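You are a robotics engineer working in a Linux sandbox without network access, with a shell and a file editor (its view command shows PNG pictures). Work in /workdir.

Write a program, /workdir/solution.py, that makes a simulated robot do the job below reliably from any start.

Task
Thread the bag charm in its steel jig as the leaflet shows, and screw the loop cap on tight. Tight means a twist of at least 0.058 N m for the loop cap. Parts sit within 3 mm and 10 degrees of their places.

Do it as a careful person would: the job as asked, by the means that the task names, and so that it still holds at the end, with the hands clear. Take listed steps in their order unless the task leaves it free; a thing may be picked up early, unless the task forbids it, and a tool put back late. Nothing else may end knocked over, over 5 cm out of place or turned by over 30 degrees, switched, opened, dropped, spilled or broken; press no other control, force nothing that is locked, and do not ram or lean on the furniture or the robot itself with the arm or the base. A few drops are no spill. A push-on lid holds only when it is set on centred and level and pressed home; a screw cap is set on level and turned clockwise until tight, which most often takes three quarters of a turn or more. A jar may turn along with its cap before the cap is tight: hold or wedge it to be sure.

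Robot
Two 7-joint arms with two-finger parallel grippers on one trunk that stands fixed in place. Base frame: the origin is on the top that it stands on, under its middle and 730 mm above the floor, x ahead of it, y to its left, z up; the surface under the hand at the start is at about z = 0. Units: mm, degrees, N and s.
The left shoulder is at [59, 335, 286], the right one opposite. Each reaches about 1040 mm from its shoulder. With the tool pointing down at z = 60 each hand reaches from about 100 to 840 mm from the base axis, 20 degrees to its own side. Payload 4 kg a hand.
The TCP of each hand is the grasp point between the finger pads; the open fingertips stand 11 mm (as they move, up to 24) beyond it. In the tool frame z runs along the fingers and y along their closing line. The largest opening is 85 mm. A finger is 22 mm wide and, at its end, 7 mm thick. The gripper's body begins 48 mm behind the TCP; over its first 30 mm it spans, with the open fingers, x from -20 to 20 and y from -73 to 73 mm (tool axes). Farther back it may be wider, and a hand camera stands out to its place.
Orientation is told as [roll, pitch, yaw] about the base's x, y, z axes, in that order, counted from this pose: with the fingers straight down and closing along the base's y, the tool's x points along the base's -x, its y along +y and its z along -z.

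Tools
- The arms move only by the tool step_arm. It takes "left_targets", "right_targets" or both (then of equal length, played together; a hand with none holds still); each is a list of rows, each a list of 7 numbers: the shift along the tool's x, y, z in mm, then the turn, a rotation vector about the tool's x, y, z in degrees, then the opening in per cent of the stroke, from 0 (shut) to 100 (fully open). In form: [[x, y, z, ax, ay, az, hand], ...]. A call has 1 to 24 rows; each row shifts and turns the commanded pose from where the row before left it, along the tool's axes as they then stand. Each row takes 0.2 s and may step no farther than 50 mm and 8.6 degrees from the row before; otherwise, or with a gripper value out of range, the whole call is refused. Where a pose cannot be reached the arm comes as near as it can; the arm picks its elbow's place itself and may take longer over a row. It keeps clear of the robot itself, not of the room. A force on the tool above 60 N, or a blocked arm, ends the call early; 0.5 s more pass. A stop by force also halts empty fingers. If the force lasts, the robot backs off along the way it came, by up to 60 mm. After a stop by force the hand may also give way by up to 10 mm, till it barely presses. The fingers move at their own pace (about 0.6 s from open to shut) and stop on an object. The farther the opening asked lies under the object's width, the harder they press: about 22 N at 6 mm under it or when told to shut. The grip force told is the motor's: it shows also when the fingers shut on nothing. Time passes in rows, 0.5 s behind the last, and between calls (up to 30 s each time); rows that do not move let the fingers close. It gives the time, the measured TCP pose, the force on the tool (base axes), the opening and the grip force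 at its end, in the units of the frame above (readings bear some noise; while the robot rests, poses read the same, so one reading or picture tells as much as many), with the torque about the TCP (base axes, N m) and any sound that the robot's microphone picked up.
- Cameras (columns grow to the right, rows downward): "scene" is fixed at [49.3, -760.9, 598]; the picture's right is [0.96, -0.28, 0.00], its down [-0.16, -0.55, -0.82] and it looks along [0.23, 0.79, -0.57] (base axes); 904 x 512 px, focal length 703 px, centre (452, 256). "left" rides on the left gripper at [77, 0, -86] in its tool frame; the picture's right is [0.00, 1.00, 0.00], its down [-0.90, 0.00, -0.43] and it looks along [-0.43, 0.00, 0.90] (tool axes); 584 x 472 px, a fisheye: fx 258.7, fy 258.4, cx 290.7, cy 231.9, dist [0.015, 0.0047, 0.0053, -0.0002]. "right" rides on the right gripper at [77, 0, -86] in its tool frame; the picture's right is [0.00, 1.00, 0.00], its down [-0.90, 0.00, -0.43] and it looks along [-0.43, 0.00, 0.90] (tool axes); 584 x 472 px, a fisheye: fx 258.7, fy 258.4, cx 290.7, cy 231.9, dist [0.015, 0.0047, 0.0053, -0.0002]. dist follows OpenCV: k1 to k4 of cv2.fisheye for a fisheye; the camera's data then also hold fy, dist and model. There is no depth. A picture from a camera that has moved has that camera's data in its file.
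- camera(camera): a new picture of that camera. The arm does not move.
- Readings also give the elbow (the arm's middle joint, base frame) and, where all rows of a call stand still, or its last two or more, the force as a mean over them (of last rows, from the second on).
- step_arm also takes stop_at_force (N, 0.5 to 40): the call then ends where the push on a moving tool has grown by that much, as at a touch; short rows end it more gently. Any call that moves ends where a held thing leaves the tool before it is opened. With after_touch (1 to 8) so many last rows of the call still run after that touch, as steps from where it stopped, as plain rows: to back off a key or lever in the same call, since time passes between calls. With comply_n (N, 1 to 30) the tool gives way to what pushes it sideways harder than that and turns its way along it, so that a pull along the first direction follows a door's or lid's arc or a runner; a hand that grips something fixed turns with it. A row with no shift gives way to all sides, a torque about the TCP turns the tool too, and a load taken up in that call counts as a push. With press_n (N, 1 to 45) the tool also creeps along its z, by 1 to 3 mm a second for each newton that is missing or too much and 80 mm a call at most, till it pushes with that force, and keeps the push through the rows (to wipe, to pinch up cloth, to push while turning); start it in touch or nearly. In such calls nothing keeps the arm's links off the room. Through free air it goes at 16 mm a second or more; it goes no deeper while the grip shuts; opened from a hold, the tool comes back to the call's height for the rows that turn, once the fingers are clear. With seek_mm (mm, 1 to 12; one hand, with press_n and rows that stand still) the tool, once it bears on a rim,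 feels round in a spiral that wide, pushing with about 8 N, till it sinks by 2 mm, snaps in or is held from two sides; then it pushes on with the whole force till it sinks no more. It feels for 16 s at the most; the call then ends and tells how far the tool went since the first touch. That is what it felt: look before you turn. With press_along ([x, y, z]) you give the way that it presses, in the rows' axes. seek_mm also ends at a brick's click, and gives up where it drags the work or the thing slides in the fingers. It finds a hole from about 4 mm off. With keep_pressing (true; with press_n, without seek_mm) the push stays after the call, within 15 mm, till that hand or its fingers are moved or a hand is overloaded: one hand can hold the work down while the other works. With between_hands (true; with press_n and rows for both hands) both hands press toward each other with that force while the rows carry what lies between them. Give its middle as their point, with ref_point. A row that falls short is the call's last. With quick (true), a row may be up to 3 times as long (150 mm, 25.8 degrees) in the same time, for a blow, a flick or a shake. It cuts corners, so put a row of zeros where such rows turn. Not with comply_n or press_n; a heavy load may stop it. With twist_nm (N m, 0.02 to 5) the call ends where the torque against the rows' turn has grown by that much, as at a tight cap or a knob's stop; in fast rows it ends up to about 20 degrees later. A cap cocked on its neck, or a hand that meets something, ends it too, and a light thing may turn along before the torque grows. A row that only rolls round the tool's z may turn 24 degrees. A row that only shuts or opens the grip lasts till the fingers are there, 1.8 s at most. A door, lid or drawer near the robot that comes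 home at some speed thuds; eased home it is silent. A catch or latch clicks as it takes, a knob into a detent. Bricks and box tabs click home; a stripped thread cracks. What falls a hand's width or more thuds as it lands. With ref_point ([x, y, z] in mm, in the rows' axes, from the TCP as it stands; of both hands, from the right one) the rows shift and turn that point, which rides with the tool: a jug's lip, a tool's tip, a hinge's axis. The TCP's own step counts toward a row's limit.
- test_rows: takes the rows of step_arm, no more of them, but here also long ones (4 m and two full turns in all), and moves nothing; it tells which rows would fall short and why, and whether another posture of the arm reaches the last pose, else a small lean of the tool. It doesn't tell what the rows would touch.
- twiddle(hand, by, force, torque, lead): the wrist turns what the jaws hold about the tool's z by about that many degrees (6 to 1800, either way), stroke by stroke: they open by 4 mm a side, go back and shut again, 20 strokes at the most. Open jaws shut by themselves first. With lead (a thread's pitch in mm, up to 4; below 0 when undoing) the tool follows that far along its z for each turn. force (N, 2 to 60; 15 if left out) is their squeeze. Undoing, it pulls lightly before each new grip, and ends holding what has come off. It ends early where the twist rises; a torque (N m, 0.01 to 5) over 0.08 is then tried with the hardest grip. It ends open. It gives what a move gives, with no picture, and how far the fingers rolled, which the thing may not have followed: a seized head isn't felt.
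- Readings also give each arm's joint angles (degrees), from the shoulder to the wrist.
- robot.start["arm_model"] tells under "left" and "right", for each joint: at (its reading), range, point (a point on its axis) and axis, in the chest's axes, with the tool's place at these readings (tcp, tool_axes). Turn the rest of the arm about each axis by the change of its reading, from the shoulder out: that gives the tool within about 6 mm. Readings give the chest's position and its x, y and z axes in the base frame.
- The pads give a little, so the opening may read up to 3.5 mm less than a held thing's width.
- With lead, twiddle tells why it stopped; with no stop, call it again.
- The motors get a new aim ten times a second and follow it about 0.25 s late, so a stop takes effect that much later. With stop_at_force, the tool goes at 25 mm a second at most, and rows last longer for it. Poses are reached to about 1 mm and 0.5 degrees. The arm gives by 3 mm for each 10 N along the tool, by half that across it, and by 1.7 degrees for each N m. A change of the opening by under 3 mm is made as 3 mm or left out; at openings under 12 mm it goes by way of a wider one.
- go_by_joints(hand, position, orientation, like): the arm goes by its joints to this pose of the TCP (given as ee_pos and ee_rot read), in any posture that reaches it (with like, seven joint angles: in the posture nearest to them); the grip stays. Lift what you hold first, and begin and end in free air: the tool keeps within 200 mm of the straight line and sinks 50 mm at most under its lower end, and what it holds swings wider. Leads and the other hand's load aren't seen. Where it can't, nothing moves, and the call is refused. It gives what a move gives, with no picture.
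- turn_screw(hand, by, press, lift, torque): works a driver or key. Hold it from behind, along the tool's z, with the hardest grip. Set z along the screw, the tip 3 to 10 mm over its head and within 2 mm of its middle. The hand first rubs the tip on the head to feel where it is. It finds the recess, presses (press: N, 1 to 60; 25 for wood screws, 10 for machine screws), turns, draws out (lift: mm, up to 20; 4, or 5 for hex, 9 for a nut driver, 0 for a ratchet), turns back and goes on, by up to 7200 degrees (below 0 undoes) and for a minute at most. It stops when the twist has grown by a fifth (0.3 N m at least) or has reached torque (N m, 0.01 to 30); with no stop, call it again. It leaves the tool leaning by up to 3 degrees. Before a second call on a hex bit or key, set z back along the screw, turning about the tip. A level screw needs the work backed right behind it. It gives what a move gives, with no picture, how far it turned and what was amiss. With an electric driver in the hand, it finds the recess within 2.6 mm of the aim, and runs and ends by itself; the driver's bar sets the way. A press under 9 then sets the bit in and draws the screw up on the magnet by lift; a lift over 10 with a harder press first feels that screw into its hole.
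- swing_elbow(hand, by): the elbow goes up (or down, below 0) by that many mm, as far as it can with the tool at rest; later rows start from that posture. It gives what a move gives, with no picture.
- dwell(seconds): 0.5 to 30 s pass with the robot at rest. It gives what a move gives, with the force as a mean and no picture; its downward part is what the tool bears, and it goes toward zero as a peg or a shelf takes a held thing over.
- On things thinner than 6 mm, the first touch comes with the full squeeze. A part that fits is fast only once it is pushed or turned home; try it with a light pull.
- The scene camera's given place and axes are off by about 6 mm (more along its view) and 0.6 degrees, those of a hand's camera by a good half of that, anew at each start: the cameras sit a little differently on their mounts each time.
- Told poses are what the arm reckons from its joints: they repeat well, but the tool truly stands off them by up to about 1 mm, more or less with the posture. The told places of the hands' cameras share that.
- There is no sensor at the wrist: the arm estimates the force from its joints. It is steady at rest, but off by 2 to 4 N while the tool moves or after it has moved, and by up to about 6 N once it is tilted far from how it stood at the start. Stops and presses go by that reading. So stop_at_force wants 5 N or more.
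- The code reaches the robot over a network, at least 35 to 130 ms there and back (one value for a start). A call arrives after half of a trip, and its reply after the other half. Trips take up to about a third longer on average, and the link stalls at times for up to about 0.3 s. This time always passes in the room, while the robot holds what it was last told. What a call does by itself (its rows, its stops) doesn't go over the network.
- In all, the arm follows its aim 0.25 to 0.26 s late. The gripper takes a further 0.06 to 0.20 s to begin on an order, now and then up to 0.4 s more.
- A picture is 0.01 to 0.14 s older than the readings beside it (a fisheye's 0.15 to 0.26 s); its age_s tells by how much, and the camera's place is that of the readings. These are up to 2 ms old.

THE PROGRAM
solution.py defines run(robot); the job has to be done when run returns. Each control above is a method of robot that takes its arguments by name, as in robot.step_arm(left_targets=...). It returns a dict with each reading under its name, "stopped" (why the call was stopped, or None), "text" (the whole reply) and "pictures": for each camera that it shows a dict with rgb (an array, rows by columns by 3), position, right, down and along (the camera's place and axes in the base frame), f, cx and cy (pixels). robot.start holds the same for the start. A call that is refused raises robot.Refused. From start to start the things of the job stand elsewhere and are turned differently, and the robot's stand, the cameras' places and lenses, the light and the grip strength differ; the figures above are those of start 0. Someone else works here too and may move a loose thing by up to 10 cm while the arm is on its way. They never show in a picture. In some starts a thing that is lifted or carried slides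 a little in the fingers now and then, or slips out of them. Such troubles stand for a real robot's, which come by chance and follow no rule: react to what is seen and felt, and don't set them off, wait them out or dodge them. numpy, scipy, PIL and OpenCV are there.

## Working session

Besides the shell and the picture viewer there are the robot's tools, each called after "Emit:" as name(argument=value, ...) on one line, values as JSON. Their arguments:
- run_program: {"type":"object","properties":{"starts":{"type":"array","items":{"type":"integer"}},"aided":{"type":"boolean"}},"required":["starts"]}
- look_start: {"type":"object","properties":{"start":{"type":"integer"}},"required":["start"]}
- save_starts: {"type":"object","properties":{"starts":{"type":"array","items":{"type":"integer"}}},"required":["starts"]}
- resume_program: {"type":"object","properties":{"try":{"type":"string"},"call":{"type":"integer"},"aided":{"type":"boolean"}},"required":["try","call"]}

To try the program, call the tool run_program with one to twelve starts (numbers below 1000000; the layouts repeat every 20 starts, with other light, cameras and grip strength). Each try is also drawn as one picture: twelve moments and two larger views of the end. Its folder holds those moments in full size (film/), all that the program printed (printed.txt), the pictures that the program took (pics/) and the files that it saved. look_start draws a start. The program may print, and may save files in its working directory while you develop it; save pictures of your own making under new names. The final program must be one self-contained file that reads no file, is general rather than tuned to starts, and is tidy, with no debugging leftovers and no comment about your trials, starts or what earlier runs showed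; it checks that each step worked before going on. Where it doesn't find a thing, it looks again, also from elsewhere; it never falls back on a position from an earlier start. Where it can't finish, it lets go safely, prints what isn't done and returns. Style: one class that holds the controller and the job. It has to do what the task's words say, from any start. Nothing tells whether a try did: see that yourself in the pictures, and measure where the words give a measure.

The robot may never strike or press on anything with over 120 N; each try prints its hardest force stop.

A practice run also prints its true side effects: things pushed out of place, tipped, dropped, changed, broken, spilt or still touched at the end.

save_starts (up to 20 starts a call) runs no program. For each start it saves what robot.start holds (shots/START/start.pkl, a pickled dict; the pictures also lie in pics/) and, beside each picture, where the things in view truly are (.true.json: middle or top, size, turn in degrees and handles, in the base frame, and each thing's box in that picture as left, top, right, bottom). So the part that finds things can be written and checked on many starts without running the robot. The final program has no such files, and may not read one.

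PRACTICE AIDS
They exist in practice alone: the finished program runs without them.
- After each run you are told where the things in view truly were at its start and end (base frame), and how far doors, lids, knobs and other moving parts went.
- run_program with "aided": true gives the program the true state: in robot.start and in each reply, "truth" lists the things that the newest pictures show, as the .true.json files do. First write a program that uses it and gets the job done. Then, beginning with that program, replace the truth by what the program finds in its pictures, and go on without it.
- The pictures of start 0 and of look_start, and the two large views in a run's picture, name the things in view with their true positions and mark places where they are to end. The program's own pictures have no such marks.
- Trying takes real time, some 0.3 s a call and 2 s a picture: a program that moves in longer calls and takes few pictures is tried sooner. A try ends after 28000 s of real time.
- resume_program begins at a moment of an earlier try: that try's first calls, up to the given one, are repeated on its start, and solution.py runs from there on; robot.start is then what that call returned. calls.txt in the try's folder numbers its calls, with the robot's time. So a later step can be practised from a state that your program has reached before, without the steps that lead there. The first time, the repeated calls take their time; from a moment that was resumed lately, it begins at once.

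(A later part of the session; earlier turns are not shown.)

```bash
cd /workdir && cat src/30_plan.py
```

```text
    # ------------------------------------------------------------------ planning grasps

    def floor(self, pos):
        """The height of what a part at this place lies on."""
        on_board = (abs((pos - self.board.pos) @ self.board.axes)[..., :2] < BOARD[:2]).all(-1)
        on_plate = (abs((pos - self.jig.pos) @ self.jig.axes)[..., :2] < (30, 40)).all(-1)
        return np.where(on_plate, PLATE_TOP, np.where(on_board, BOARD[2], 0.0))

    def clutter(self, name=None, thing=None):
        """The places of all loose parts on the map, but for the given one."""
        places = np.array([spot.pos for colour in HUES for spot in self.spots(colour) if spot.mark > 0.2] + [-1000 * Z])
        return places[cdist(places, thing.pos + self.spine(name) @ thing.axes.T).min(1) > 13] if thing else places

    def closing_lines(self, part, thing):
        """The lines along which the fingers can close on a part, each with the part's width there."""
        axis = thing.axes[:, 2]
        if part.shape == "cube":
            lines = [sign * thing.axes[:, i] for i in (0, 1) for sign in (1, -1) if abs(thing.axes[2, i]) < 0.75]
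        elif abs(axis[2]) > 0.97:
            lines = (thing.axes @ turn(Z, np.arange(0, 360, 15.0)))[:, :, 0]
        else:
            lines = list(turn(axis, np.array([0, 180, 20, -20, 160, 200.0])) @ unit(np.cross(axis, Z)))
            if part.shape == "ball":
                lines += [line for line in turn(Z, np.arange(0, 360, 22.5)) @ lines[0] if 0.13 < abs(line @ axis) < 0.8]
        by_its_ends = part.shape not in ("cap", "bar") and abs(axis[2]) < 0.5
        return [(line, part.width) for line in lines] + [(axis, part.height), (-axis, part.height)] * int(by_its_ends)

    def grasps(self, name, thing):
        """The ways to take a part with the fingers clear of all else; seat is the part's place in the tool."""
        part, found = PARTS[name], []
        rise = min(thing.pos[2] - self.floor(thing.pos), 9.0) - 1.5
        for line, width in self.closing_lines(part, thing):
            plumb = unit(line * line[2] - Z)
            for pitch in (0.0, 7.0, -7.0, 15.0, -15.0, 30.0, -30.0, 45.0, -45.0, 55.0, -55.0):
                axes = frame(plumb, np.cross(line, plumb)) @ turn(Y, pitch)
                sin, cos = np.sin(np.radians(abs(pitch))), np.cos(np.radians(pitch))
                for less, aside, spare in product((0.0, 1.5, 3.0), (0.0, 7.0, 17.0 if pitch else -7.0), (16.0, 6.0)):
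                    inward = 6 * max(1 - abs(pitch) / 45, 0) + aside
                    depth = (rise - less - inward * sin) / (sin + cos)
                    across = (PAD_HALF - depth - inward) * -np.sign(axes[2, 0]) if pitch else aside
                    seat = np.array([across, 0.0, PAD_END - depth])
                    cost = abs(pitch) / 20 + less / 1.5 + abs(aside) / 7 + (16 - spare) / 8 + 6 * abs(line[2])
                    if depth < (2.5 if part.shape == "ball" else 1.0) or pitch and aside:
                        cost += SHAKY + 3 * (8 - depth)
                    if cost < SHAKY or abs(pitch) > 20 and depth > -7:
                        found.append(Record(pos=thing.pos - axes @ seat, axes=axes, seat=seat, cost=cost,
                                            width=width, gap=width + spare))
        balls = {(width, gap): np.concatenate([self.finger_balls(gap + 1), self.finger_balls(width)])
                 for width, gap in {(grasp.width, grasp.gap) for grasp in found}}
        swept = np.concatenate([self.carried(balls[grasp.width, grasp.gap], grasp.pos, grasp.axes) for grasp in found])
        room = self.clearance(HANDS[0], swept)[:, :-1].min(1)
        loose = np.min([(np.linalg.norm(swept[..., :3] - place, axis=2) - swept[..., 3]).min(1)
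                        for place in self.clutter(name, thing)], 0)
        for grasp, distance in zip(found, loose):
            grasp.cost += max(15 - distance, 0) ** 2 / 4
        return [grasp for grasp, free in zip(found, room) if free > 1.1]

    def seat_on_bar(self, name):
        """Where the next part's middle belongs."""
        return self.jig.pos + Z * (SLOT_FLOOR + self.filled() * (name != BAR) + PARTS[name].height / 2)

    def best_delivery(self, hand, name, held):
        """The cost and tool axes of the best way down the bar for a part with this pose in the tool."""
        part = PARTS[name]
        yaws = np.arange(0, 360, {"cube": 90.0, "bar": 180.0}.get(part.shape, 10.0))
        goals = self.jig.axes @ turn(Z, yaws)
        cost = {CAP: (((yaws - LOOP_YAW + 90) % 180 - 90) / 10) ** 2, BAR: yaws / 45}.get(name, 0 * yaws)
        if part.reversible:
            goals, cost = np.concatenate([goals, goals @ DOWN]), np.tile(cost, 2)
        axes = goals @ held.axes.T
        cost = np.minimum(cost, 1.5 * DETOUR) + (np.degrees(np.arccos(np.clip(-axes[:, 2, 2], -1, 1))) / 35) ** 2
        cost += 4 * np.maximum(0.7 - axes[:, 2] @ unit(LENS - held.pos), 0)
        axes, cost = axes[axes[:, 2, 2] < -0.3], cost[axes[:, 2, 2] < -0.3]
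        if not len(axes) or abs(held.axes[1, 2]) > 0.08:
            return np.inf, None
        above, aside = self.jig.pos + (SLOT_FLOOR + BAR_LENGTH + 35) * Z, 45 * axes[:, :, 1]
        behind = above - 30 * axes[:, :, 2] * (1, 1, 0) * (1 - axes[:, 2, 2:] ** 2)
        low, high, *sights = (self.rate_poses(hand, place - axes @ held.pos, axes, part.width + 16, with_bar=False)
                              for place in (self.seat_on_bar(name), above, behind + aside, behind - aside))
        cost += (low + high + np.min(sights, 0) + np.isinf(sights).any(0) * 3) / 3
        return cost.min(), axes[cost.argmin()]

    def plan_pick(self, name, thing, hands, whim):
        """The grasp that is best for taking a part and then threading it, or laying it down for a better grasp;
        whim varies the choice."""
        grasps, plans = self.grasps(name, thing), []
        pos, axes = np.array([grasp.pos for grasp in grasps]), np.array([grasp.axes for grasp in grasps])
        for hand in hands if grasps else ():
            reach = np.max([self.rate_poses(hand, place, axes, PARTS[name].width + 16, fingers=False)
                            for place in (pos, pos - 35 * axes[:, :, 2], pos + 25 * Z)], axis=0)
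            plans += [Record(**{**vars(grasp), "cost": grasp.cost + cost + whim * self.random.random()}, hand=hand)
                      for grasp, cost in zip(grasps, reach)]
        best, known = Record(cost=np.inf), {}
        for onward, least in ((self.best_delivery, 0), (partial(self.best_set_down, near=thing.pos), DETOUR)):
            for plan in sorted(plans, key=lambda plan: plan.cost):
                if plan.cost + least >= best.cost:
                    break
                held = Record(pos=plan.seat, axes=plan.axes.T @ thing.axes)
                key = (least, plan.hand, *np.round(held.axes[:, 2] * (6 if least else 12)))
                if key not in known:
                    known[key] = onward(plan.hand, name, held)[0]
                if plan.cost + known[key] < best.cost:
                    best = Record(**{**vars(plan), "cost": plan.cost + known[key]})
        return best

    def free_places(self, near):
        """Places with much room round them, on the table or on the board, the nearest first."""
        places = self.map.grid[::18, ::18].reshape(-1, 3)
        local = abs((places - self.board.pos) @ self.board.axes)[:, :2]
        free = (abs((local - BOARD[:2]).max(1)) > 32) & (local < (200, 290)).all(1)
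        free &= self.distances(places + 50 * Z, self.obstacles(True)).min(1) > 49
        free &= cdist(places, self.clutter()).min(1) > 50
        return sorted(places[free], key=lambda place: np.linalg.norm(place - near))

    def best_set_down(self, hand, name, held, near):
        """The cost of laying a held part on a free place, upright or else handy for the next grasp, and some tool
        poses for it, the best first."""
        part, places, options = PARTS[name], self.free_places(near), []
        tips, yaws = self.finger_balls(part.width), np.arange(0, 90 if part.shape == "cube" else 360, 30.0)
        for way_up, yawed in product(np.unique(self.ways_up(part), axis=0), turn(Z, yaws)):
            goal = yawed @ way_up
            axes, top = goal @ held.axes.T, goal[:, 2] * (-1 if part.reversible and goal[2, 2] < -0.5 else 1)
            if axes[2, 2] < -0.42:
                rest = (part.height if abs(top[2]) > 0.5 else max(part.width, 12)) / 2 + 0.5
                drop = max((tips[:, 3] - (tips[:, :3] - held.pos) @ axes[2]).max() + 1 - rest, 0)
                steps = 2 if abs(top[2]) < 0.5 else 1 if top[2] > 0 and name != BAR else 4
                cost = steps * DETOUR + 3 * (1 + axes[2, 2]) + drop / 5
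                side = top if abs(top[2]) < 0.5 else goal[:, 0]
                again = frame(-Z - side * (top[2] < 0.5), side)
                options += [(place + (rest + drop) * Z, axes, again, cost + rank / 15)
                            for rank, place in enumerate(places[:24] + places[24::3])]
        if not options:
            return np.inf, []
        middles, axes, again, cost = map(np.array, zip(*options))
        pos, clutter = middles - axes @ held.pos, self.clutter()
        cost += np.max([self.rate_poses(hand, place, axes, part.width + 16, fingers=False)
                        for place in (pos, pos - 35 * axes[:, :, 2], pos + 25 * Z)], axis=0)
        regrasps = [self.rate_poses(hand, middles - 20 * again[:, :, 2], again @ turn(Z, roll), 30, fingers=False)
                    for roll in (0.0, 180.0)]
        cost += np.minimum(np.minimum(*regrasps), DETOUR) + self.random.random(len(cost)) / 2
        for point in self.spine(name):
            places = middles + axes @ held.axes @ point
            crowded = cdist(places, clutter).min(1) < 28
            crowded |= self.distances(places + 20 * Z, self.obstacles(True)).min(1) < 24
            cost += DETOUR * (crowded | (self.floor(places) != self.floor(middles)))
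        return cost.min(), [(pos[i], axes[i]) for i in np.argsort(cost)[:30:3] if np.isfinite(cost[i])]

    def room_beside(self, points, floor):
        """How far points are from all that stands higher than a floor."""
        stands = [high[2] > floor for *_, high in self.obstacles(True)] + [True, True, False]
        balls = np.insert(np.reshape(points, (-1, 1, 3)), 3, 0, axis=2)
        return self.clearance(HANDS[0], balls)[:, stands].min(1)

    def plan_nudge(self, name, thing, whim):
        """The stroke of shut fingertips that best pushes a part out of a tight spot."""
        floor, middle = self.floor(thing.pos), self.bulk(name, thing) * (1, 1, 0)
        top, tips = 2 * thing.pos[2] - floor, self.finger_balls(3)
        leans, cants, rolls, heights, asides = np.transpose(list(product(
            (0, 20, -12, -25, -45), (0, 25, -25, 50, -50), (0, 180), (floor + 2, top - 3.7, top - 2.7), (0, 7, -7))))
        tilts = turn(X, -leans) @ turn(Y, cants) @ turn(Z, rolls) @ DOWN
        ends = heights + abs(tilts[:, 2, :2]) @ (PAD_HALF, 8.5)
        offsets = np.outer(asides, X) - 24 * Y + np.outer(ends, Z) - PAD_END * tilts[:, :, 2]
        bites = top - ends - asides * np.sin(np.radians(cants))
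        awkward = (leans / 20) ** 2 + (cants / 20) ** 2 + abs(asides) / 3 + np.maximum(8 - bites, 0) ** 2 / 3
        clutter, strokes = self.clutter(name, thing), [Record(cost=np.inf)]
        for yawed in turn(Z, np.arange(0, 360, 15.0)):
            way, axes, starts = yawed[:, 1], yawed @ tilts, middle + offsets @ yawed.T
            path = middle + np.outer(np.linspace(0, 28, 8), way) + (floor + 4) * Z
            *room, overhead = self.room_beside([*path, path[-1] + 80 * Z], floor)
            if min(room) < min(room[0] - 0.5, 12):
                continue
            cost = awkward + max(26 - cdist(np.vstack([path, path - 22 * way]), clutter).min(), 0)
            cost += 6 * (self.floor(path[-1] + 12 * way) != floor) - min(room[-1], 30) / 3 - min(overhead, 110) / 10
            cost += max(np.linalg.norm(path[-1] - self.board.pos) - 220, 0) / 6 + (1 + 4 * whim) * self.random.random()
            swept = self.carried(tips, starts, axes)[..., :3]
            free = np.min([self.room_beside(swept + along * way, floor).reshape(len(axes), -1)
                           for along in np.linspace(0, 38, 6)], axis=(0, 2))
            cost += 3 * np.maximum(2.5 - free, 0)
            for hand in HANDS:
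                good = np.flatnonzero((free > 0.8) & (bites > -1))
                reach = np.max([self.rate_poses(hand, starts[good] + by, axes[good], 3, fingers=False)
                                for back in (0, 40 * axes[good, :, 2]) for by in (-back, 38 * way - back)], axis=0)
                strokes += [Record(hand=hand, pos=starts[i], axes=axes[i], way=38 * way, cost=total)
                            for i, total in zip(good, cost[good] + reach)]
        return min(strokes, key=lambda stroke: stroke.cost)
```

```bash
cd /workdir && sed -n 1,260p src/40_job.py
```

```text
    # ------------------------------------------------------------------ the job

    def survey(self):
        """Finds the board, the leaflet and the jig, fits both cameras and maps the loose parts."""
        for hand in HANDS:
            self.park(hand)
        views = [self.snap(hand) for hand in HANDS]
        self.board = next(filter(None, map(self.find_board, views)), None)
        for hand in HANDS:
            if not self.board:
                views += self.look(hand, 290 * X, Z, 480)
                self.board = self.find_board(views[-1])
        if not self.board:
            raise Lost("the work board is nowhere to be seen")
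        self.find_leaflet(views)
        self.bar = self.bar_in_holder()
        views += self.look_around()
        own = {hand: [view for view in views if view.hand == hand] for hand in HANDS}
        for hand in HANDS:
            self.calibrate(hand, own[hand])
        x, y, yaw = np.mean([self.lens[hand][6:9] for hand in HANDS], 0)
        self.board = Record(pos=np.array([x, y, 0]), axes=turn(Z, yaw))
        self.find_leaflet(views)
        self.find_jig(views[2:], Record(pos=self.on_board(JIG_AT), axes=self.board.axes))
        self.lay_out_map()
        for hand in HANDS:
            self.learn_table(hand, own[hand])
        for view in views:
            self.remember(view)

    def bar_in_holder(self):
        return Record(pos=self.on_board(HOLDER_AT + BOARD[2] * Z), axes=self.board.axes)

    def bar_in_jig(self):
        return Record(pos=self.jig.pos + SLOT_FLOOR * Z, axes=self.jig.axes)

    def sight_bar(self, hand, pos, axes):
        """Two pictures, from far apart, of what is under the fingers at a tool pose; the tool ends at that pose."""
        steps = np.array(list(product((65, 45, 25, 0, -25, -45, -65), (30, 0, -20, -40, -60), (0, 25))))
        places = pos + steps @ [axes[:, 1], axes[:, 2] * (1, 1, 0), Z]
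        balls = np.vstack([self.tool_balls(self.gap(hand)), (0, 0, 18, 14)])
        balls, sights = balls[balls[:, 2] > PALM], unit((pos - 35 * Z - places) @ axes + 18 * Z - LENS)
        past = (np.linalg.norm(np.cross(balls[:, :3] - LENS, sights[:, None]), axis=2) - balls[:, 3]).min(1)
        views, last = [], pos
        for _ in range(2):
            cost = np.maximum(14 - past, 0) ** 2 / 16 + steps[:, 2] / 8 - abs((places - last) @ axes[:, 1]) / 10
            last = self.easiest(hand, places, [axes] * len(places), cost)[0]
            self.travel(hand, last, axes)
            views.append(self.snap(hand))
        self.travel(hand, pos, axes)
        return views

    def fit_bar(self, views, foot):
        """How the standing bar leans."""
        return self.refit("rod", views, Record(pos=foot, axes=self.jig.axes), [0.1 * X, 0.1 * Y], [0.6 * X, 0.8 * Y])

    def fit_jig(self, views):
        found = self.refit("jig", views, self.jig, [0.7 * X, 0.7 * Y], [Z])
        if found.mark > 1.1:
            self.jig = found

    def keep_hold(self, hand):
        """Checks that there is still something between the fingers."""
        if self.gap(hand) < 1.5:
            raise Failed("the part has slipped from the fingers")

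    def peck(self, hand, name, held, place, sinks):
        """Lowers a held part until it meets its mate, which should be when its middle is at the place. Gives how far
        the tool was off its aim, or None if the part has sunk in by one of the given depths. The camera cannot tell
        how far along its line of sight a part sits in the fingers, but the height of a miss does."""
        axes = self.aim[hand][1]
        pos = place - axes @ held.pos
        self.slide(hand, np.array([*pos[:2], min(self.aim[hand][0][2], pos[2] + 11)]), step=5)
        self.slide(hand, pos - 11 * Z, step=1, stop_at_force=6)
        self.keep_hold(hand)
        off = self.pose(hand)[0] - pos
        if sinks[0] < -off[2] < sinks[1]:
            return None
        sight = axes @ unit(LENS - self.bulk(name, held)) if abs(off[2]) > 2 else Z
        early = off[2] if off[2] > -8 else 0.0
        held.pos = held.pos - early * np.array([*sight[:2] / max(sight[2], 0.7), 1]) @ axes
        self.slide(hand, pos + (5 + max(early, 0)) * Z, step=5)
        return off * (1, 1, 0)

    def feel_in(self, hand, name, held, place, tries):
        """Tries a held part on its mate at the likeliest spots round a place. Tells whether it has sunk in."""
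        play, sinks = {BAR: (0.8, (7, 20)), CAP: (1.3, (3, 8))}.get(name, (1.3, (7, 20)))
        level = frame(Z, np.cross(self.aim[hand][1][:, 1], Z))
        offsets = play / 3 * np.stack(np.meshgrid(*[np.arange(-12, 13)] * 2, 0), -1)[:, :, 0]
        chance, lag = (1 + (((offsets @ level)[..., :2] / (1.2, 0.9)) ** 2).sum(-1)) ** -2, 0
        for _ in range(tries):
            aim = offsets.reshape(-1, 3)[ndimage.gaussian_filter(chance, 1.7, mode="constant").argmax()] - lag
            off = self.peck(hand, name, held, place + aim, sinks)
            if off is None:
                return True
            chance *= 1 - 0.95 * np.exp(-(np.linalg.norm(offsets - aim - off, axis=-1) / play) ** 4)
            lag = (lag + off) / 2
        return False

    def take_up(self, hand, name, held, height):
        """Lifts the part that the fingers have shut on."""
        self.load[hand] = np.array([(*held.pos + held.axes @ point, 12) for point in self.spine(name)])
        self.shift(hand, height * Z, step=8)
        self.keep_hold(hand)

    def draw_bar(self):
        """Takes the bar from its holder by the tip. Gives the hand and the bar's pose in the tool."""
        foot, grip = self.bar_in_holder().pos, (BAR_LENGTH - 6) * Z
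        places = [base + grip + lift * Z for base in (foot, self.jig.pos + SLOT_FLOOR * Z) for lift in (0, 50)]
        hand, axes = min(product(HANDS, self.board.axes @ turn(Z, np.array([90.0, -90.0])) @ DOWN),
                         key=lambda way: self.rate_poses(way[0], places, [way[1]] * 4, 30, with_bar=False).sum())
        self.park(self.other(hand))
        self.set_grip(hand, 40)
        self.bar = bar = self.fit_bar(self.sight_bar(hand, places[1], axes), foot)
        if bar.mark > 0.7 and self.slide(hand, foot + bar.axes @ grip * (0, 1, 1), stop_at_force=8):
            self.set_grip(hand, 0)
        if not 1.5 < self.gap(hand) < 6:
            self.bar = None
            raise Failed("it does not stand in its holder")
        plumb = frame(bar.axes[:, 2] * (0, 1, 1), self.board.axes[:, 0])
        held = Record(pos=(bar.pos + BAR_LENGTH / 2 * plumb[:, 2] - self.pose(hand)[0]) @ axes * (1, 0, 1),
                      axes=axes.T @ plumb)
        self.take_up(hand, BAR, held, 45)
        self.bar = None
        return hand, held

    def nudge(self, name, thing, stroke):
        """Pushes a part along with shut fingertips."""
        hand, ahead = stroke.hand, stroke.axes[:, 2]
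        self.set_grip(hand, 3)
        self.travel(hand, stroke.pos - 40 * ahead, stroke.axes)
        self.shift(hand, 20 * ahead)
        if not self.slide(hand, stroke.pos, step=3, stop_at_force=8):
            self.shift(hand, 1.5 * Z)
        if np.linalg.norm(self.pose(hand)[0] - stroke.pos) > 3.5:
            raise Failed("something is in the way of the fingers")
        self.shift(hand, stroke.way, step=2, stop_at_force=9)
        self.shift(hand, -40 * ahead)
        self.forget(self.bulk(name, thing))
        self.note_place(hand, name, self.bulk(name, thing) + 0.7 * stroke.way)

    def note_place(self, hand, name, place):
        """Enters a part that has just been moved in the map."""
        self.last_seen[name] = place
        self.forget(place)
        for view in self.look(hand, place, Z, 180):
            self.remember(view)

    def pick(self, name, thing, grasp):
        """Takes up a loose part and gives its pose in the tool; with a shaky grasp, only drags it into the open."""
        hand, axes = grasp.hand, grasp.axes
        self.set_grip(hand, grasp.gap)
        self.travel(hand, grasp.pos - 30 * axes[:, 2], axes)
        view = self.snap(hand)
        seen = self.refit(name, [view], thing, [0.5 * X, 0.5 * Y], [1.5 * Z], behind_fingers=False)
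        if seen.mark < 0.75 * PARTS[name].contrast or np.linalg.norm(seen.pos - thing.pos) > 4.5:
            # The part may have been moved. If it is found at the same place again, only this view of it is poor.
            seen, doubted, self.doubted = thing, self.doubted, thing.pos
            if np.linalg.norm(thing.pos - doubted) > 3:
                self.remember(view)
                raise Failed("it is not to be seen where it lay")
        goal = seen.pos - axes @ grasp.seat
        self.slide(hand, goal - 20 * axes[:, 2])
        self.slide(hand, goal, step=3, stop_at_force=8)
        if np.linalg.norm(self.pose(hand)[0] - goal) > 2.5:
            raise Failed("something is in the way of the fingers")
        self.set_grip(hand, 0)
        if grasp.cost > SHAKY:
            way = -40 * axes[:, 2] * (1, 1, 0)
            self.shift(hand, way + Z, step=3)
            self.let_go(hand)
            self.note_place(hand, name, self.bulk(name, seen) + way)
            return None
        if not -3.5 < self.gap(hand) - grasp.width < 2:
            raise Failed("the fingers have not closed on it squarely")
        pos, axes = self.pose(hand)
        held = Record(pos=(seen.pos - pos) @ axes * (1, 0, 1), axes=grasp.axes.T @ thing.axes)
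        self.take_up(hand, name, held, 25)
        self.forget(self.bulk(name, seen))
        return held

    def fit_held(self, name, views, held):
        """Corrects how a part sits in the fingers, as far as pictures from that hand tell."""
        pos, axes = views[0].tool
        views = [Record(**{**vars(views[0]), "tones": view.tones}) for view in views]
        across = axes @ unit(np.cross(Y, LENS - self.bulk(name, held)))
        shape = PARTS[name].shape
        turns = 4 * axes.T if shape == "ball" else [{"bar": 1.0, "cap": 0.3}.get(shape, 2.5) * axes[:, 1]]
        guess = Record(pos=pos + axes @ held.pos, axes=axes @ held.axes)
        found = self.refit(name, views, guess, [1.3 * across], turns, behind_fingers=name == BAR)
        if (found.mark < 1.1 * PARTS[name].contrast or np.linalg.norm(found.pos - guess.pos) > 6.5
                or found.axes[:, 2] @ guess.axes[:, 2] < np.cos(np.radians(15))):
            raise Failed("it has shifted in the fingers")
        held.pos, held.axes = (found.pos - pos) @ axes, axes.T @ found.axes
        if shape == "cube" and not PARTS[name].reversible:
            upright, inverted = self.match(self.outline(name), views, np.array([found.pos] * 2),
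                                           found.axes @ [np.eye(3), DOWN], behind_fingers=False)
            if inverted > upright + 0.06:
                held.axes, self.inverted = held.axes @ DOWN, True
                raise Failed("its letter is upside down")

    def set_down(self, hand, name, held):
        """Lays a held part on a free place."""
        for pos, axes in self.best_set_down(hand, name, held, self.pose(hand)[0])[1]:
            with suppress(OutOfReach):
                self.travel(hand, pos + 25 * Z, axes)
                break
        else:
            raise Failed("there is no place to lay it down")
        self.keep_hold(hand)
        self.slide(hand, pos, step=3, stop_at_force=6)
        self.let_go(hand)
        self.note_place(hand, name, pos + axes @ self.bulk(name, held))

    def let_go(self, hand):
        """Opens the fingers and draws them back."""
        self.set_grip(hand, min(self.gap(hand) + 14, STROKE))
        self.load[hand] = EMPTY
        self.shift(hand, -35 * self.aim[hand][1][:, 2])

    def find_mate(self, name, views):
        """The jig's slot for the bar, the bar's tip for any other part."""
        self.fit_jig(views)
        if name == BAR:
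            return self.jig.pos + JIG_TOP * Z
        bar = self.fit_bar(views, self.jig.pos + SLOT_FLOOR * Z)
        if bar.mark < 0.6:
            raise Failed("the bar's tip is not to be seen")
        return bar.pos + BAR_LENGTH * bar.axes[:, 2]

    def insert(self, hand, name, held):
        """Sets a held part on the bar's tip, or the bar in the slot, looking anew after a few misses."""
        part, axes = PARTS[name], self.best_delivery(hand, name, held)[1]
        high = self.jig.pos + ((JIG_TOP if name == BAR else SLOT_FLOOR + BAR_LENGTH) + part.height / 2 + 25) * Z
        for tries in (1, 4, 12):
            views = self.sight_bar(hand, high - axes @ held.pos, axes)
            self.keep_hold(hand)
            mate = self.find_mate(name, views)
            self.fit_held(name, views, held)
            hole = axes @ held.axes[:, 2]
            slant = np.degrees(np.cross(hole * np.sign(hole[2]), Z))
            if np.linalg.norm(slant) > {"ball": 6, "bar": 1.5}.get(part.shape, 10):
                axes = turn(slant, 1.0) @ axes
                self.slide(hand, high - axes @ held.pos, axes)
            place = mate + part.height / 2 * (axes @ held.axes[:, 2] if name == BAR else Z)
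            if name == CAP and tries == 1:
                # The cap sinks in so little that the height of a miss has to be felt first.
                if self.peck(hand, name, held, place + 4.5 * unit(axes[:, 1] * (1, 1, 0)), (4, 8)) is None:
                    return
            elif self.feel_in(hand, name, held, place, tries):
                return
            self.shift(hand, 20 * Z)
        raise Failed("it does not go in")

    def deliver(self, hand, name, held):
        """Takes a held part down to its seat, as far as the hand can follow, and lets it go."""
        try:
            self.insert(hand, name, held)
        except Failed:
```

```bash
cd /workdir && sed -n 260,480p src/40_job.py; cat src/50_run.py; tail -40 solution.py
```

```text
        except Failed:
            self.keep_hold(hand)
            self.set_down(hand, name, held)
            raise
        part, (pos, axes) = PARTS[name], self.aim[hand]
        upright, height = -axes[2, 2], (pos + axes @ held.pos)[2]
        place = self.seat_on_bar(name) + (1 + 7 * np.hypot(*axes[:2, 2])) * Z
        if name != BAR:
            place[2] = max(place[2], SLOT_FLOOR + BAR_LENGTH - (held.pos[2] - PALM - 3) / upright)
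        place[2] = height if name == CAP else min(place[2], height)
        for _ in range(3):
            if self.slide(hand, place - axes @ held.pos, step=4, stop_at_force=8):
                break
        self.set_grip(hand, max(part.width + 14, 28))
        self.load[hand] = EMPTY
        self.slide(hand, np.array([*self.aim[hand][0][:2], SLOT_FLOOR + BAR_LENGTH + 38 + 20 * upright]))

    def seated(self, hand, name):
        """Whether a part is seen at its seat, from one side or another."""
        guess = Record(pos=self.seat_on_bar(name) + 3 * (name == CAP) * Z, axes=self.jig.axes)
        turns = {BAR: [X, Y], CAP: [40 * Z]}.get(name, [5 * Z])
        for aside in (0.5, 1.5, -0.5):
            views = self.look(hand, guess.pos, unit((-0.6, aside * SIDE[hand], 1)), 200)
            if views:
                found = self.refit(name, views, guess, [0.8 * X, 0.8 * Y, 0.3 * Z], turns, behind_fingers=False)
                if self.shows(name, views, found) and np.linalg.norm(found.pos - guess.pos) < guess.pos[2] / 22:
                    return True
        return False

    def fetch(self, name, mishaps):
        """Takes up a loose part and gives the hand and its pose in the tool, or pushes it out of a tight spot."""
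        thing, hand = self.locate(name)
        # A standing cube's letter is hard to read: what was read in the fingers holds until it lies on its side.
        self.inverted &= abs(thing.axes[2, 2]) > 0.9
        if self.inverted and thing.axes[2, 2] > 0:
            thing.axes = thing.axes @ DOWN
        grasp = self.plan_pick(name, thing, [hand], mishaps)
        if grasp.cost > 3 or mishaps:
            self.park(hand)
            grasp = self.plan_pick(name, thing, HANDS, mishaps)
        for_a_change = mishaps > (0 if grasp.cost > SHAKY else 2) and self.random.random() < 0.4
        if np.isinf(grasp.cost) or (grasp.cost > SHAKY) != for_a_change:
            stroke = self.plan_nudge(name, thing, mishaps)
            if np.isfinite(stroke.cost):
                self.nudge(name, thing, stroke)
                return None, None
        if np.isinf(grasp.cost):
            raise Failed("there is no room for the fingers")
        return grasp.hand, self.pick(name, thing, grasp)

    def advance(self, name, mishaps):
        """Takes a part a step on: out of a tight spot, onto another side, or to its seat."""
        hand, held = self.draw_bar() if name == BAR and self.bar else self.fetch(name, mishaps)
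        if not held:
            return
        direct = self.best_delivery(hand, name, held)[0]
        if direct > DETOUR and direct >= self.best_set_down(hand, name, held, self.pose(hand)[0])[0]:
            self.set_down(hand, name, held)
            return
        try:
            self.deliver(hand, name, held)
        except Failed:
            if np.linalg.norm((self.pose(hand)[0] - self.jig.pos)[:2]) > 35:
                self.bar = self.bar or self.bar_in_holder()
                raise
            self.let_go(hand)
        self.bar = self.bar_in_jig()
        if not self.seated(hand, name):
            self.bar = None if name == BAR else self.bar
            raise Failed("it is not in its place")
        self.done.append(name)

    def thread(self, name):
        """Puts the next part in its place, trying anew after each mishap."""
        mishaps = 0
        for _ in range(24):
            try:
                self.advance(name, mishaps)
            except Failed as mishap:
                print(f"{name}: {mishap}")
                mishaps += 1
                self.clear_hands()
                self.renew_map()
            if name in self.done:
                return
        raise Failed(f"the {name} could not be threaded")

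    def clear_hands(self):
        """Takes the hands off whatever they hold or touch."""
        for hand in HANDS:
            if self.pose(hand)[0][2] < 200:
                self.let_go(hand)
            self.load[hand] = EMPTY

    def hold_jig(self, hand):
        """Presses the jig's plate straight down with shut fingers, from the hand's own side."""
        axes = np.array([turn(Z, swing * SIDE[hand]) @ turn(Y, lean) @ turn(Z, roll) @ DOWN
                         for swing in range(30, 130, 10) for lean, roll in ((62.0, 0.0), (50.0, 90.0), (50.0, 270.0))])
        pos = self.jig.pos + self.jig.axes @ (15, 27 * SIDE[hand], PLATE_TOP + 9) - PAD_END * axes[:, :, 2]
        cost = self.rate_poses(hand, pos - 5 * Z, axes, 0, fingers=False) + 2 * abs(axes[:, 2, 1])
        self.set_grip(hand, 3)
        self.travel(hand, *self.easiest(hand, pos + 18 * Z, axes, cost))
        self.shift(hand, -8 * Z, step=2)
        free = self.feel(hand)[:3]
        self.shift(hand, -18 * Z, step=1, stop_at_force=6)
        for _ in range(8):
            excess = self.feel(hand)[:3] - free - 15 * Z
            if np.linalg.norm(excess * (1, 1, 0.5)) < 1.5:
                break
            self.shift(hand, 0.3 * excess, step=1)
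        if excess[2] < -8:
            raise Failed("the fingers have not met the jig")

    def over_cap(self, hand, loop_yaw, swing):
        """Takes the open fingers to both sides of the cap, from where the wrist can turn clockwise by the swing."""
        above = [self.jig.pos + (CAP_GRIP + 40) * Z] * 2
        axes = self.jig.axes @ turn(Z, loop_yaw + np.array([0, 180.0])) @ DOWN
        midway = self.postures(hand, above, axes)[0][:, 6] + SIDE[hand] * swing / 2
        self.set_grip(hand, 40)
        pos, axes = self.easiest(hand, above, axes, abs(midway) / 10)
        self.travel(hand, pos, axes)
        return axes

    def see_cap(self, views):
        """The yaw of the cap's loop against the jig, and how far the cap leans off the jig's middle."""
        guess = Record(pos=self.jig.pos + (SLOT_FLOOR + BAR_LENGTH - 0.5) * Z, axes=self.jig.axes)
        cap = self.refit(CAP, views, guess, [2 * X, 2 * Y, 0.3 * Z], [40 * Z], count=5000, behind_fingers=False)
        if cap.mark < 0.7:
            raise Failed("the cap is not on the bar")
        return heading(cap.axes[:, 0] @ self.jig.axes), (cap.pos - self.jig.pos) * (1, 1, 0)

    def spin_cap(self, hand):
        """Runs the cap down its thread by its body, until it resists or no longer follows the fingers."""
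        axes, grip, last = self.over_cap(hand, 90, 135), self.jig.pos + CAP_GRIP * Z, None
        self.slide(hand, grip, step=4, stop_at_force=8)
        for stroke in range(20):
            self.state = self.robot.twiddle(hand=hand, by=135, lead=PITCH, torque=0.07)
            resists = "twist" in (self.state["stopped"] or "")
            self.hop(hand, grip, axes, self.postures(hand, grip, axes)[0][0])
            yaw = self.see_cap([self.snap(hand)])[0] if resists or stroke >= 10 else None
            if None not in (yaw, last) and abs((yaw - last + 90) % 180 - 90) < 15 or resists and stroke >= 10:
                self.shift(hand, 40 * Z)
                return
            last = yaw
        raise Failed("the cap does not take its thread")

    def twist_cap(self, hand):
        """Gives the cap its last twist by the loop, if it can be in line with the tag, while the jig is held."""
        yaw = self.see_cap(self.sight_bar(hand, *self.aim[hand]))[0]
        self.park(hand)
        self.hold_jig(self.other(hand))
        axes = self.over_cap(hand, yaw, 90)
        self.fit_jig([self.snap(hand)])
        loop = self.jig.pos + LOOP_GRIP * Z
        self.slide(hand, loop, step=4, stop_at_force=8)
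        self.set_grip(hand, 0)
        if not 2 < self.gap(hand) < 9:
            raise Failed("the fingers have missed the cap's loop")
        slack, thickness = self.feel(hand)[5], self.gap(hand)
        in_line = (yaw - 88) % 180
        for angle in np.arange(in_line if 38 < in_line < 80 else 45, 100, 9):
            self.slide(hand, loop, turn(Z, -angle) @ axes)
            if self.feel(hand)[5] - slack > TIGHT or self.gap(hand) > thickness + 0.35:
                break
        else:
            raise Failed("the cap does not get tight")
        self.slide(hand, loop, turn(Z, 4 - angle) @ axes)
        self.let_go(hand)
        self.shift(self.other(hand), 20 * Z)

    def tighten_cap(self, hand):
        """Screws the cap down and twists it tight, trying anew after a mishap."""
        for _ in range(3):
            try:
                self.park(self.other(hand))
                self.spin_cap(hand)
                self.twist_cap(hand)
                return
            except Failed as mishap:
                print(f"{CAP}: {mishap}")
                self.clear_hands()
        raise Failed("the cap could not be tightened")

    def straighten_bar(self, hand):
        """The tag has play in its slot: sets the bar upright by shutting the fingers round the cap."""
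        self.park(hand)
        self.park(self.other(hand))
        self.over_cap(hand, 90, 0)
        for _ in range(4):
            views = self.sight_bar(hand, *self.aim[hand])
            self.fit_jig(views)
            lean = self.see_cap(views)[1]
            if np.linalg.norm(lean) < 1.8:
                return
            self.over_cap(hand, 90 * (abs(lean[0]) > abs(lean[1])), 0)
            self.slide(hand, self.jig.pos + CAP_GRIP * Z - 0.15 * np.clip(lean, -5, 5), step=4, stop_at_force=8)
            self.set_grip(hand, PARTS[CAP].width + 1)
            self.let_go(hand)

    def work(self):
        """Does the whole job, or as much of it as can be done, and leaves the hands clear."""
        try:
            self.survey()
            for name in PARTS:
                self.thread(name)
            hand = "left" if self.jig.pos[1] > 0 else "right"
            self.tighten_cap(hand)
            with suppress(Failed):
                self.straighten_bar(hand)
            print("The charm is threaded and its cap is tight.")
        except (Failed, Lost, self.robot.Refused) as problem:
            undone = [f"placing the {name}" for name in PARTS if name not in self.done] + ["tightening the cap"]
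            print(f"Stopped, because {problem}. Not done: {', '.join(undone)}.")
            self.clear_hands()
        for hand in sorted(HANDS, key=lambda hand: -self.pose(hand)[0][2]):
            with suppress(Failed):
                self.park(hand)


def run(robot):
    CharmJob(robot).work()
        super().keep_hold(hand)

    def set_down(self, hand, name, *a):
        super().set_down(hand, name, *a); self.log('  SETDOWN', self.tr(name), self.aim[hand][1][:, 2])

    def see_cap(self, views):
        r = super().see_cap(views); self.log('  cap yaw %.0f lean %s' % r, self.tr(CAP), 'jig', self.jig.pos, self.tr('beading jig')); return r

    def refit(self, name, views, *a, **k):
        f = self.lastfit = super().refit(name, views, *a, **k)
        if traceback.extract_stack()[-2].name == 'pick': self.log('  hover', self.desc(name, f))
        return f

    def feel(self, hand):
        r = super().feel(hand); self.log('  feel', hand, r[:3], r[5], self.gap(hand), self.pose(hand)[0]); return r

    def thread(self, name):
        self.log('==', name); super().thread(name)

    def tighten_cap(self, hand):
        self.log('== tighten', self.tr(CAP)); super().tighten_cap(hand); self.log('tight', self.tr(CAP))


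def run(robot):
    np.set_printoptions(precision=1, suppress=True, linewidth=250)
    with open('log.txt', 'w', buffering=1) as f, contextlib.redirect_stdout(f):
        j = Dev(Spy(robot)); j.robot.job = j; t = time.process_time()
        try: j.work()
        except Exception: traceback.print_exc(file=f)
        j.log('END cpu %.0f' % (time.process_time() - t))

class Stress(Dev):
    def thread(self, name):
        if name == 'copper cube': raise Lost('enough')
        super().thread(name)
    def clear_hands(self):
        for h in HANDS: self.log('  at', h, self.pose(h)[0], self.state[h + '_ft_force'], self.joints(h), self.state['stopped'])
        self.log([l for l in self.state['text'].splitlines() if not l.startswith(('left', 'right', 'chest', 'time'))])
        super().clear_hands()
Dev = Stress
```

Emit:
run_program(starts=[147,148], aided=true)

```text
start 147: the program ran to its end; ended at 541 s after 242 calls; force stops 0; side effects: none; picture: runs/049_start147/film.png
truly, at the start (base frame, mm): charm bar middle [278.0, 166.0, 72.0], turned -90.0 degrees; wooden bead middle [311.0, -201.0, 8.0], turned 72.0 degrees; aluminium cube middle [81.0, 77.0, 7.0], turned -117.0 degrees; copper cube middle [103.0, -91.0, 16.0], turned 70.0 degrees; brass cube middle [119.0, 42.0, 16.0], turned -58.0 degrees; pink bead middle [132.0, 260.0, 5.0], turned 98.0 degrees; teal bead middle [284.0, -106.0, 17.0], turned -141.0 degrees; loop cap middle [274.0, 74.0, 16.0], turned -1.0 degrees; leaflet middle [451.0, 76.0, 133.0], turned -85.0 degrees; white bead middle [206.0, -114.0, 14.0], turned -90.0 degrees; black work board middle [206.0, 41.0, 12.0], turned -90.0 degrees; beading jig middle [186.0, 41.0, 23.0], turned -90.0 degrees; purple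 bead middle [144.0, -54.0, 17.0], turned -90.0 degrees
truly, at the end (base frame, mm): charm bar middle [188.0, 41.0, 84.0], turned -90.0 degrees; wooden bead middle [186.0, 41.0, 65.0], turned 112.0 degrees; aluminium cube middle [188.0, 41.0, 80.0], turned -179.0 degrees; copper cube middle [103.0, -91.0, 16.0], turned 70.0 degrees; brass cube middle [119.0, 42.0, 16.0], turned -58.0 degrees; pink bead middle [132.0, 260.0, 5.0], turned 98.0 degrees; teal bead middle [284.0, -106.0, 17.0], turned -141.0 degrees; loop cap middle [274.0, 74.0, 16.0], turned -1.0 degrees

start 148: the program ran to its end; ended at 678 s after 279 calls; force stops 0; side effects: none; picture: runs/049_start148/film.png
truly, at the start (base frame, mm): charm bar middle [278.0, 166.0, 72.0], turned -90.0 degrees; wooden bead middle [101.0, 51.0, 17.0], turned -49.0 degrees; aluminium cube middle [145.0, 246.0, 7.0], turned 135.0 degrees; copper cube middle [34.0, 92.0, 7.0], turned -156.0 degrees; brass cube middle [161.0, -215.0, 7.0], turned 44.0 degrees; pink bead middle [196.0, 257.0, 5.0], turned -108.0 degrees; teal bead middle [125.0, 159.0, 17.0], turned 103.0 degrees; loop cap middle [64.0, -173.0, 7.0], turned -19.0 degrees; leaflet middle [453.0, 49.0, 133.0], turned -83.0 degrees; beading jig middle [186.0, 41.0, 23.0], turned -90.0 degrees; black work board middle [206.0, 41.0, 12.0], turned -90.0 degrees; white bead middle [206.0, -114.0, 14.0], turned -90.0 degrees; purple bead middle [144.0, -54.0, 17.0], turned -90.0 degrees
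truly, at the end (base frame, mm): charm bar middle [186.0, 41.0, 84.0], turned -90.0 degrees; wooden bead middle [186.0, 42.0, 65.0], turned -25.0 degrees; aluminium cube middle [187.0, 41.0, 80.0], turned -180.0 degrees; copper cube middle [34.0, 92.0, 7.0], turned -156.0 degrees; brass cube middle [161.0, -215.0, 7.0], turned 44.0 degrees; pink bead middle [195.0, 258.0, 5.0], turned -106.0 degrees; teal bead middle [125.0, 159.0, 17.0], turned 103.0 degrees; loop cap middle [64.0, -173.0, 7.0], turned -19.0 degrees
```

```bash
cd /workdir && for s in 147 148; do echo == $s; grep -n -A40 "== aluminium" runs/049_start$s/log.txt | cut -c1-330 | head -50; done; cat runs/047_start147/printed.txt runs/047_start148/printed.txt
```

```text
== 147
16:95 195 == aluminium cube
17-108 224   fit aluminium cube [100, 104, 108] [81.4 76.9  7. ] m 1.40 tilt 0 yaw 154 err [ 0.4 -0.1  0. ] T yaw -117 tilt 0
18-108 224   fit pink bead [100, 104, 108] [83.1 77.3  8.2] m 1.10 tilt 160 yaw 88 err [ -48.9 -182.7    3.2] T yaw 98 tilt 0
19-108 224   shows locate True 
20-108 224   plan inf 0.2s
21-110 237   plan inf 0.1s
22-aluminium cube: something is in the way of the fingers
23-116 252   at right [90.1 63.8 35.5] [1.7, 1.5, -2.1] [ 73.1  52.9  -4.2  87.4 -10.4  68.9 120.3] None
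24-116 252   at left [390.4 325.  510. ] [0.3, 1.2, -1.0] [  6.2  -2.6   5.   72.4   0.5 100.3  -1.2] None
25-116 252 []
26-159 347   fit aluminium cube [150, 155, 159] [79.1 81.8  7. ] m 1.67 tilt 1 yaw 61 err [ 0.1 -0.2  0. ] T yaw -120 tilt 0
27-159 347   fit pink bead [150, 155, 159] [79.2 81.8  8.5] m 1.13 tilt 0 yaw -2 err [ -52.8 -178.2    3.5] T yaw 98 tilt 0
28-159 347   shows locate True 
29-159 347   plan inf 0.2s
30-161 359   plan inf 0.1s
31-aluminium cube: something is in the way of the fingers
32-167 376   at right [88.2 69.1 36. ] [2.6, -1.1, -1.1] [ 73.2  53.5  -4.8  86.  -10.   69.8 119.4] None
33-167 376   at left [390.1 325.1 509.6] [0.6, 0.3, -1.0] [  6.8  -2.7   5.4  72.6   0.7 100.1  -1.4] None
34-167 376 []
35-210 472   fit aluminium cube [201, 206, 210] [76.5 86.8  7. ] m 1.62 tilt 0 yaw 60 err [ 0.5 -0.2  0. ] T yaw -121 tilt 0
36-210 472   fit pink bead [201, 206, 210] [76.6 86.8  8.2] m 1.06 tilt 0 yaw 0 err [ -55.4 -173.2    3.2] T yaw 98 tilt 0
37-210 472   shows locate True 
38-210 472   plan inf 0.2s
39-212 484   plan 4.5 right seat [ 5.8  0.  22.8] z [-0.1 -0.2 -1. ] gap 20.0 0.2s
40-217 492   hover [76.2 87.   7. ] m 1.83 tilt 0 yaw 60 err [0.2 0.  0. ] T yaw -121 tilt 0
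41-229 507   bar tip [0.2 0.5] m 1.20 jig [185.9  41.3] 0.1 1.46 [186.  41.  84.] T yaw -90 tilt 0
42-229 507   held [ 5.9  0.  22.6] -> [ 5.8  0.  22.6] turn [ 0.  -2.8 -0. ] m 2.00 true [ 6.1  0.9 22.7] T yaw 180 tilt 0
43-231 513   pecks [  0.3   0.2 -11.9]
44-239 533   shows seated True [188.3  41.6  80.1] m 1.11 tilt 0 yaw -0 err [0.3 0.6 0.1] T yaw -179 tilt 2
45-Stopped, because enough. Not done: placing the copper cube, placing the brass cube, placing the pink bead, placing the teal bead, placing the loop cap, tightening the cap.
46-239 533   at right [162.1  45.7 199.9] [1.3, 2.8, 0.6] [ 90.   10.4  -5.5 127.4  49.5  36.5 101. ] None
47-239 533   at left [390.1 325.1 510. ] [-1.7, 0.9, -1.5] [  4.1  -2.5   3.   72.2   0.4 100.4  -0.9] None
48-239 533 []
49-242 541 END cpu 29
== 148
17:97 209 == aluminium cube
18-109 243   fit aluminium cube [102, 105, 109] [145.  245.6   7. ] m 1.55 tilt 0 yaw -45 err [ 0.  -0.4  0. ] T yaw 135 tilt 0
19-109 243   fit pink bead [102, 105, 109] [145.5 245.2   8.7] m 1.10 tilt 177 yaw -175 err [-50.5 -11.8   3.7] T yaw -108 tilt 0
20-109 243   shows locate True 
21-109 243   plan 237.8 left seat [ 4.7  0.  24.7] z [-0.5 -0.5 -0.7] gap 20.0 0.2s
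22-111 254   plan 237.8 left seat [ 4.7  0.  24.7] z [-0.5 -0.5 -0.7] gap 20.0 0.1s
23-aluminium cube: something is in the way of the fingers
24-117 266   at right [132.5 245.4  36.1] [0.8, -0.1, -0.3] [ 71.3  56.9  -2.7  70.3 -19.4  60.5  27.9] None
25-117 266   at left [390.2 324.5 509.9] [0.9, 0.1, 0.4] [ -5.5  -2.3  -5.9  72.1  -0.1 100.2  -0.6] None
26-117 266 []
27-157 364   fit aluminium cube [149, 153, 157] [151.3 246.7   7. ] m 1.49 tilt 0 yaw -135 err [ 0.3 -0.3  0. ] T yaw 135 tilt 0
28-157 364   fit pink bead [149, 153, 157] [151.3 246.7   8.2] m 1.09 tilt 0 yaw 1 err [-44.7 -10.3   3.2] T yaw -108 tilt 0
29-157 364   shows locate True 
30-157 364   plan 234.5 left seat [ 3.6  0.  23.6] z [-0.5 -0.5 -0.7] gap 20.0 0.2s
31-159 375   plan 234.5 left seat [ 3.6  0.  23.6] z [-0.5 -0.5 -0.7] gap 20.0 0.2s
32-aluminium cube: something is in the way of the fingers
33-164 387   at right [182.7 245.7  34.8] [0.0, 1.6, -1.0] [ 70.8  54.4  -1.6  73.7 -13.4  53.5  11.2] None
34-164 387   at left [390.1 324.9 509.9] [0.0, 0.4, 0.5] [ -5.9  -2.3  -6.4  72.1  -0.1 100.4  -0.7] None
35-164 387 []
36-202 482   fit aluminium cube [196, 199, 202] [151.4 246.5   7. ] m 1.47 tilt 0 yaw -44 err [ 0.4 -0.5  0. ] T yaw 135 tilt 0
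37-202 482   fit pink bead [196, 199, 202] [151.8 245.2   8.6] m 1.05 tilt 166 yaw 152 err [-46.2 -11.8   3.6] T yaw -108 tilt 0
38-202 482   shows locate True 
39-202 482   plan 233.7 left seat [ 3.6  0.  23.6] z [-0.5 -0.5 -0.7] gap 20.0 0.2s
40-204 493   plan 234.0 left seat [ 3.6  0.  23.6] z [-0.5 -0.5 -0.7] gap 20.0 0.1s
41-217 518   NUDGE [151.4 246.5   7. ] (array([119., 246.,   7.]), 'T yaw 133 tilt 0')
42-226 541   fit aluminium cube [222, 226] [119.2 246.3   7. ] m 1.23 tilt 0 yaw 43 err [0.2 0.3 0. ] T yaw 133 tilt 0
43-226 541   fit pink bead [222, 226] [119.2 246.3   8. ] m 0.81 tilt 0 yaw -112 err [-75.8 -11.7   3. ] T yaw -106 tilt 0
44-226 541   shows locate True 
45-226 541   plan inf 0.2s
46-228 548   plan inf 0.2s
47-238 579   NUDGE [119.2 246.3   7. ] (array([156., 262.,   7.]), 'T yaw 120 tilt 0')
48-248 608   fit aluminium cube [242, 245, 248] [156.6 262.2   7. ] m 1.43 tilt 0 yaw 30 err [0.6 0.2 0. ] T yaw 120 tilt 0
49-248 608   fit pink bead [242, 245, 248] [156.5 262.1   8. ] m 0.95 tilt 0 yaw -153 err [-38.5   4.1   3. ] T yaw -106 tilt 0
50-248 608   shows locate True 
51-248 608   plan 7.3 left seat [ 7.9  0.  22.9] z [-0.2  0.4 -0.9] gap 30.0 0.2s
52-250 619   plan 3.2 right seat [ 3.4  0.  20.4] z [-0.1  0.2 -1. ] gap 30.0 0.2s
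53-255 629   hover [155.1 262.    7. ] m 1.43 tilt 0 yaw 30 err [-0.9 -0.   0. ] T yaw 120 tilt 0
54-266 644   bar tip [1.3 0.3] m 1.36 jig [184.8  40.6] 0.1 1.54 [186.  41.  84.] T yaw -90 tilt 0
55-266 644   held [ 3.3 -0.  20.1] -> [ 3.1  0.  20.1] turn [-0.  -1.9  0. ] m 1.73 true [ 4.2  0.1 19.8] T yaw 180 tilt 0
56-268 650   pecks [  0.7  -0.4 -12.1]
57-276 669   shows seated True [186.5  40.6  80. ] m 1.32 tilt 0 yaw 0 err [-0.5 -0.4  0. ] T yaw -180 tilt 0
aluminium cube: something is in the way of the fingers
The charm is threaded and its cap is tight.
aluminium cube: something is in the way of the fingers
The charm is threaded and its cap is tight.
```

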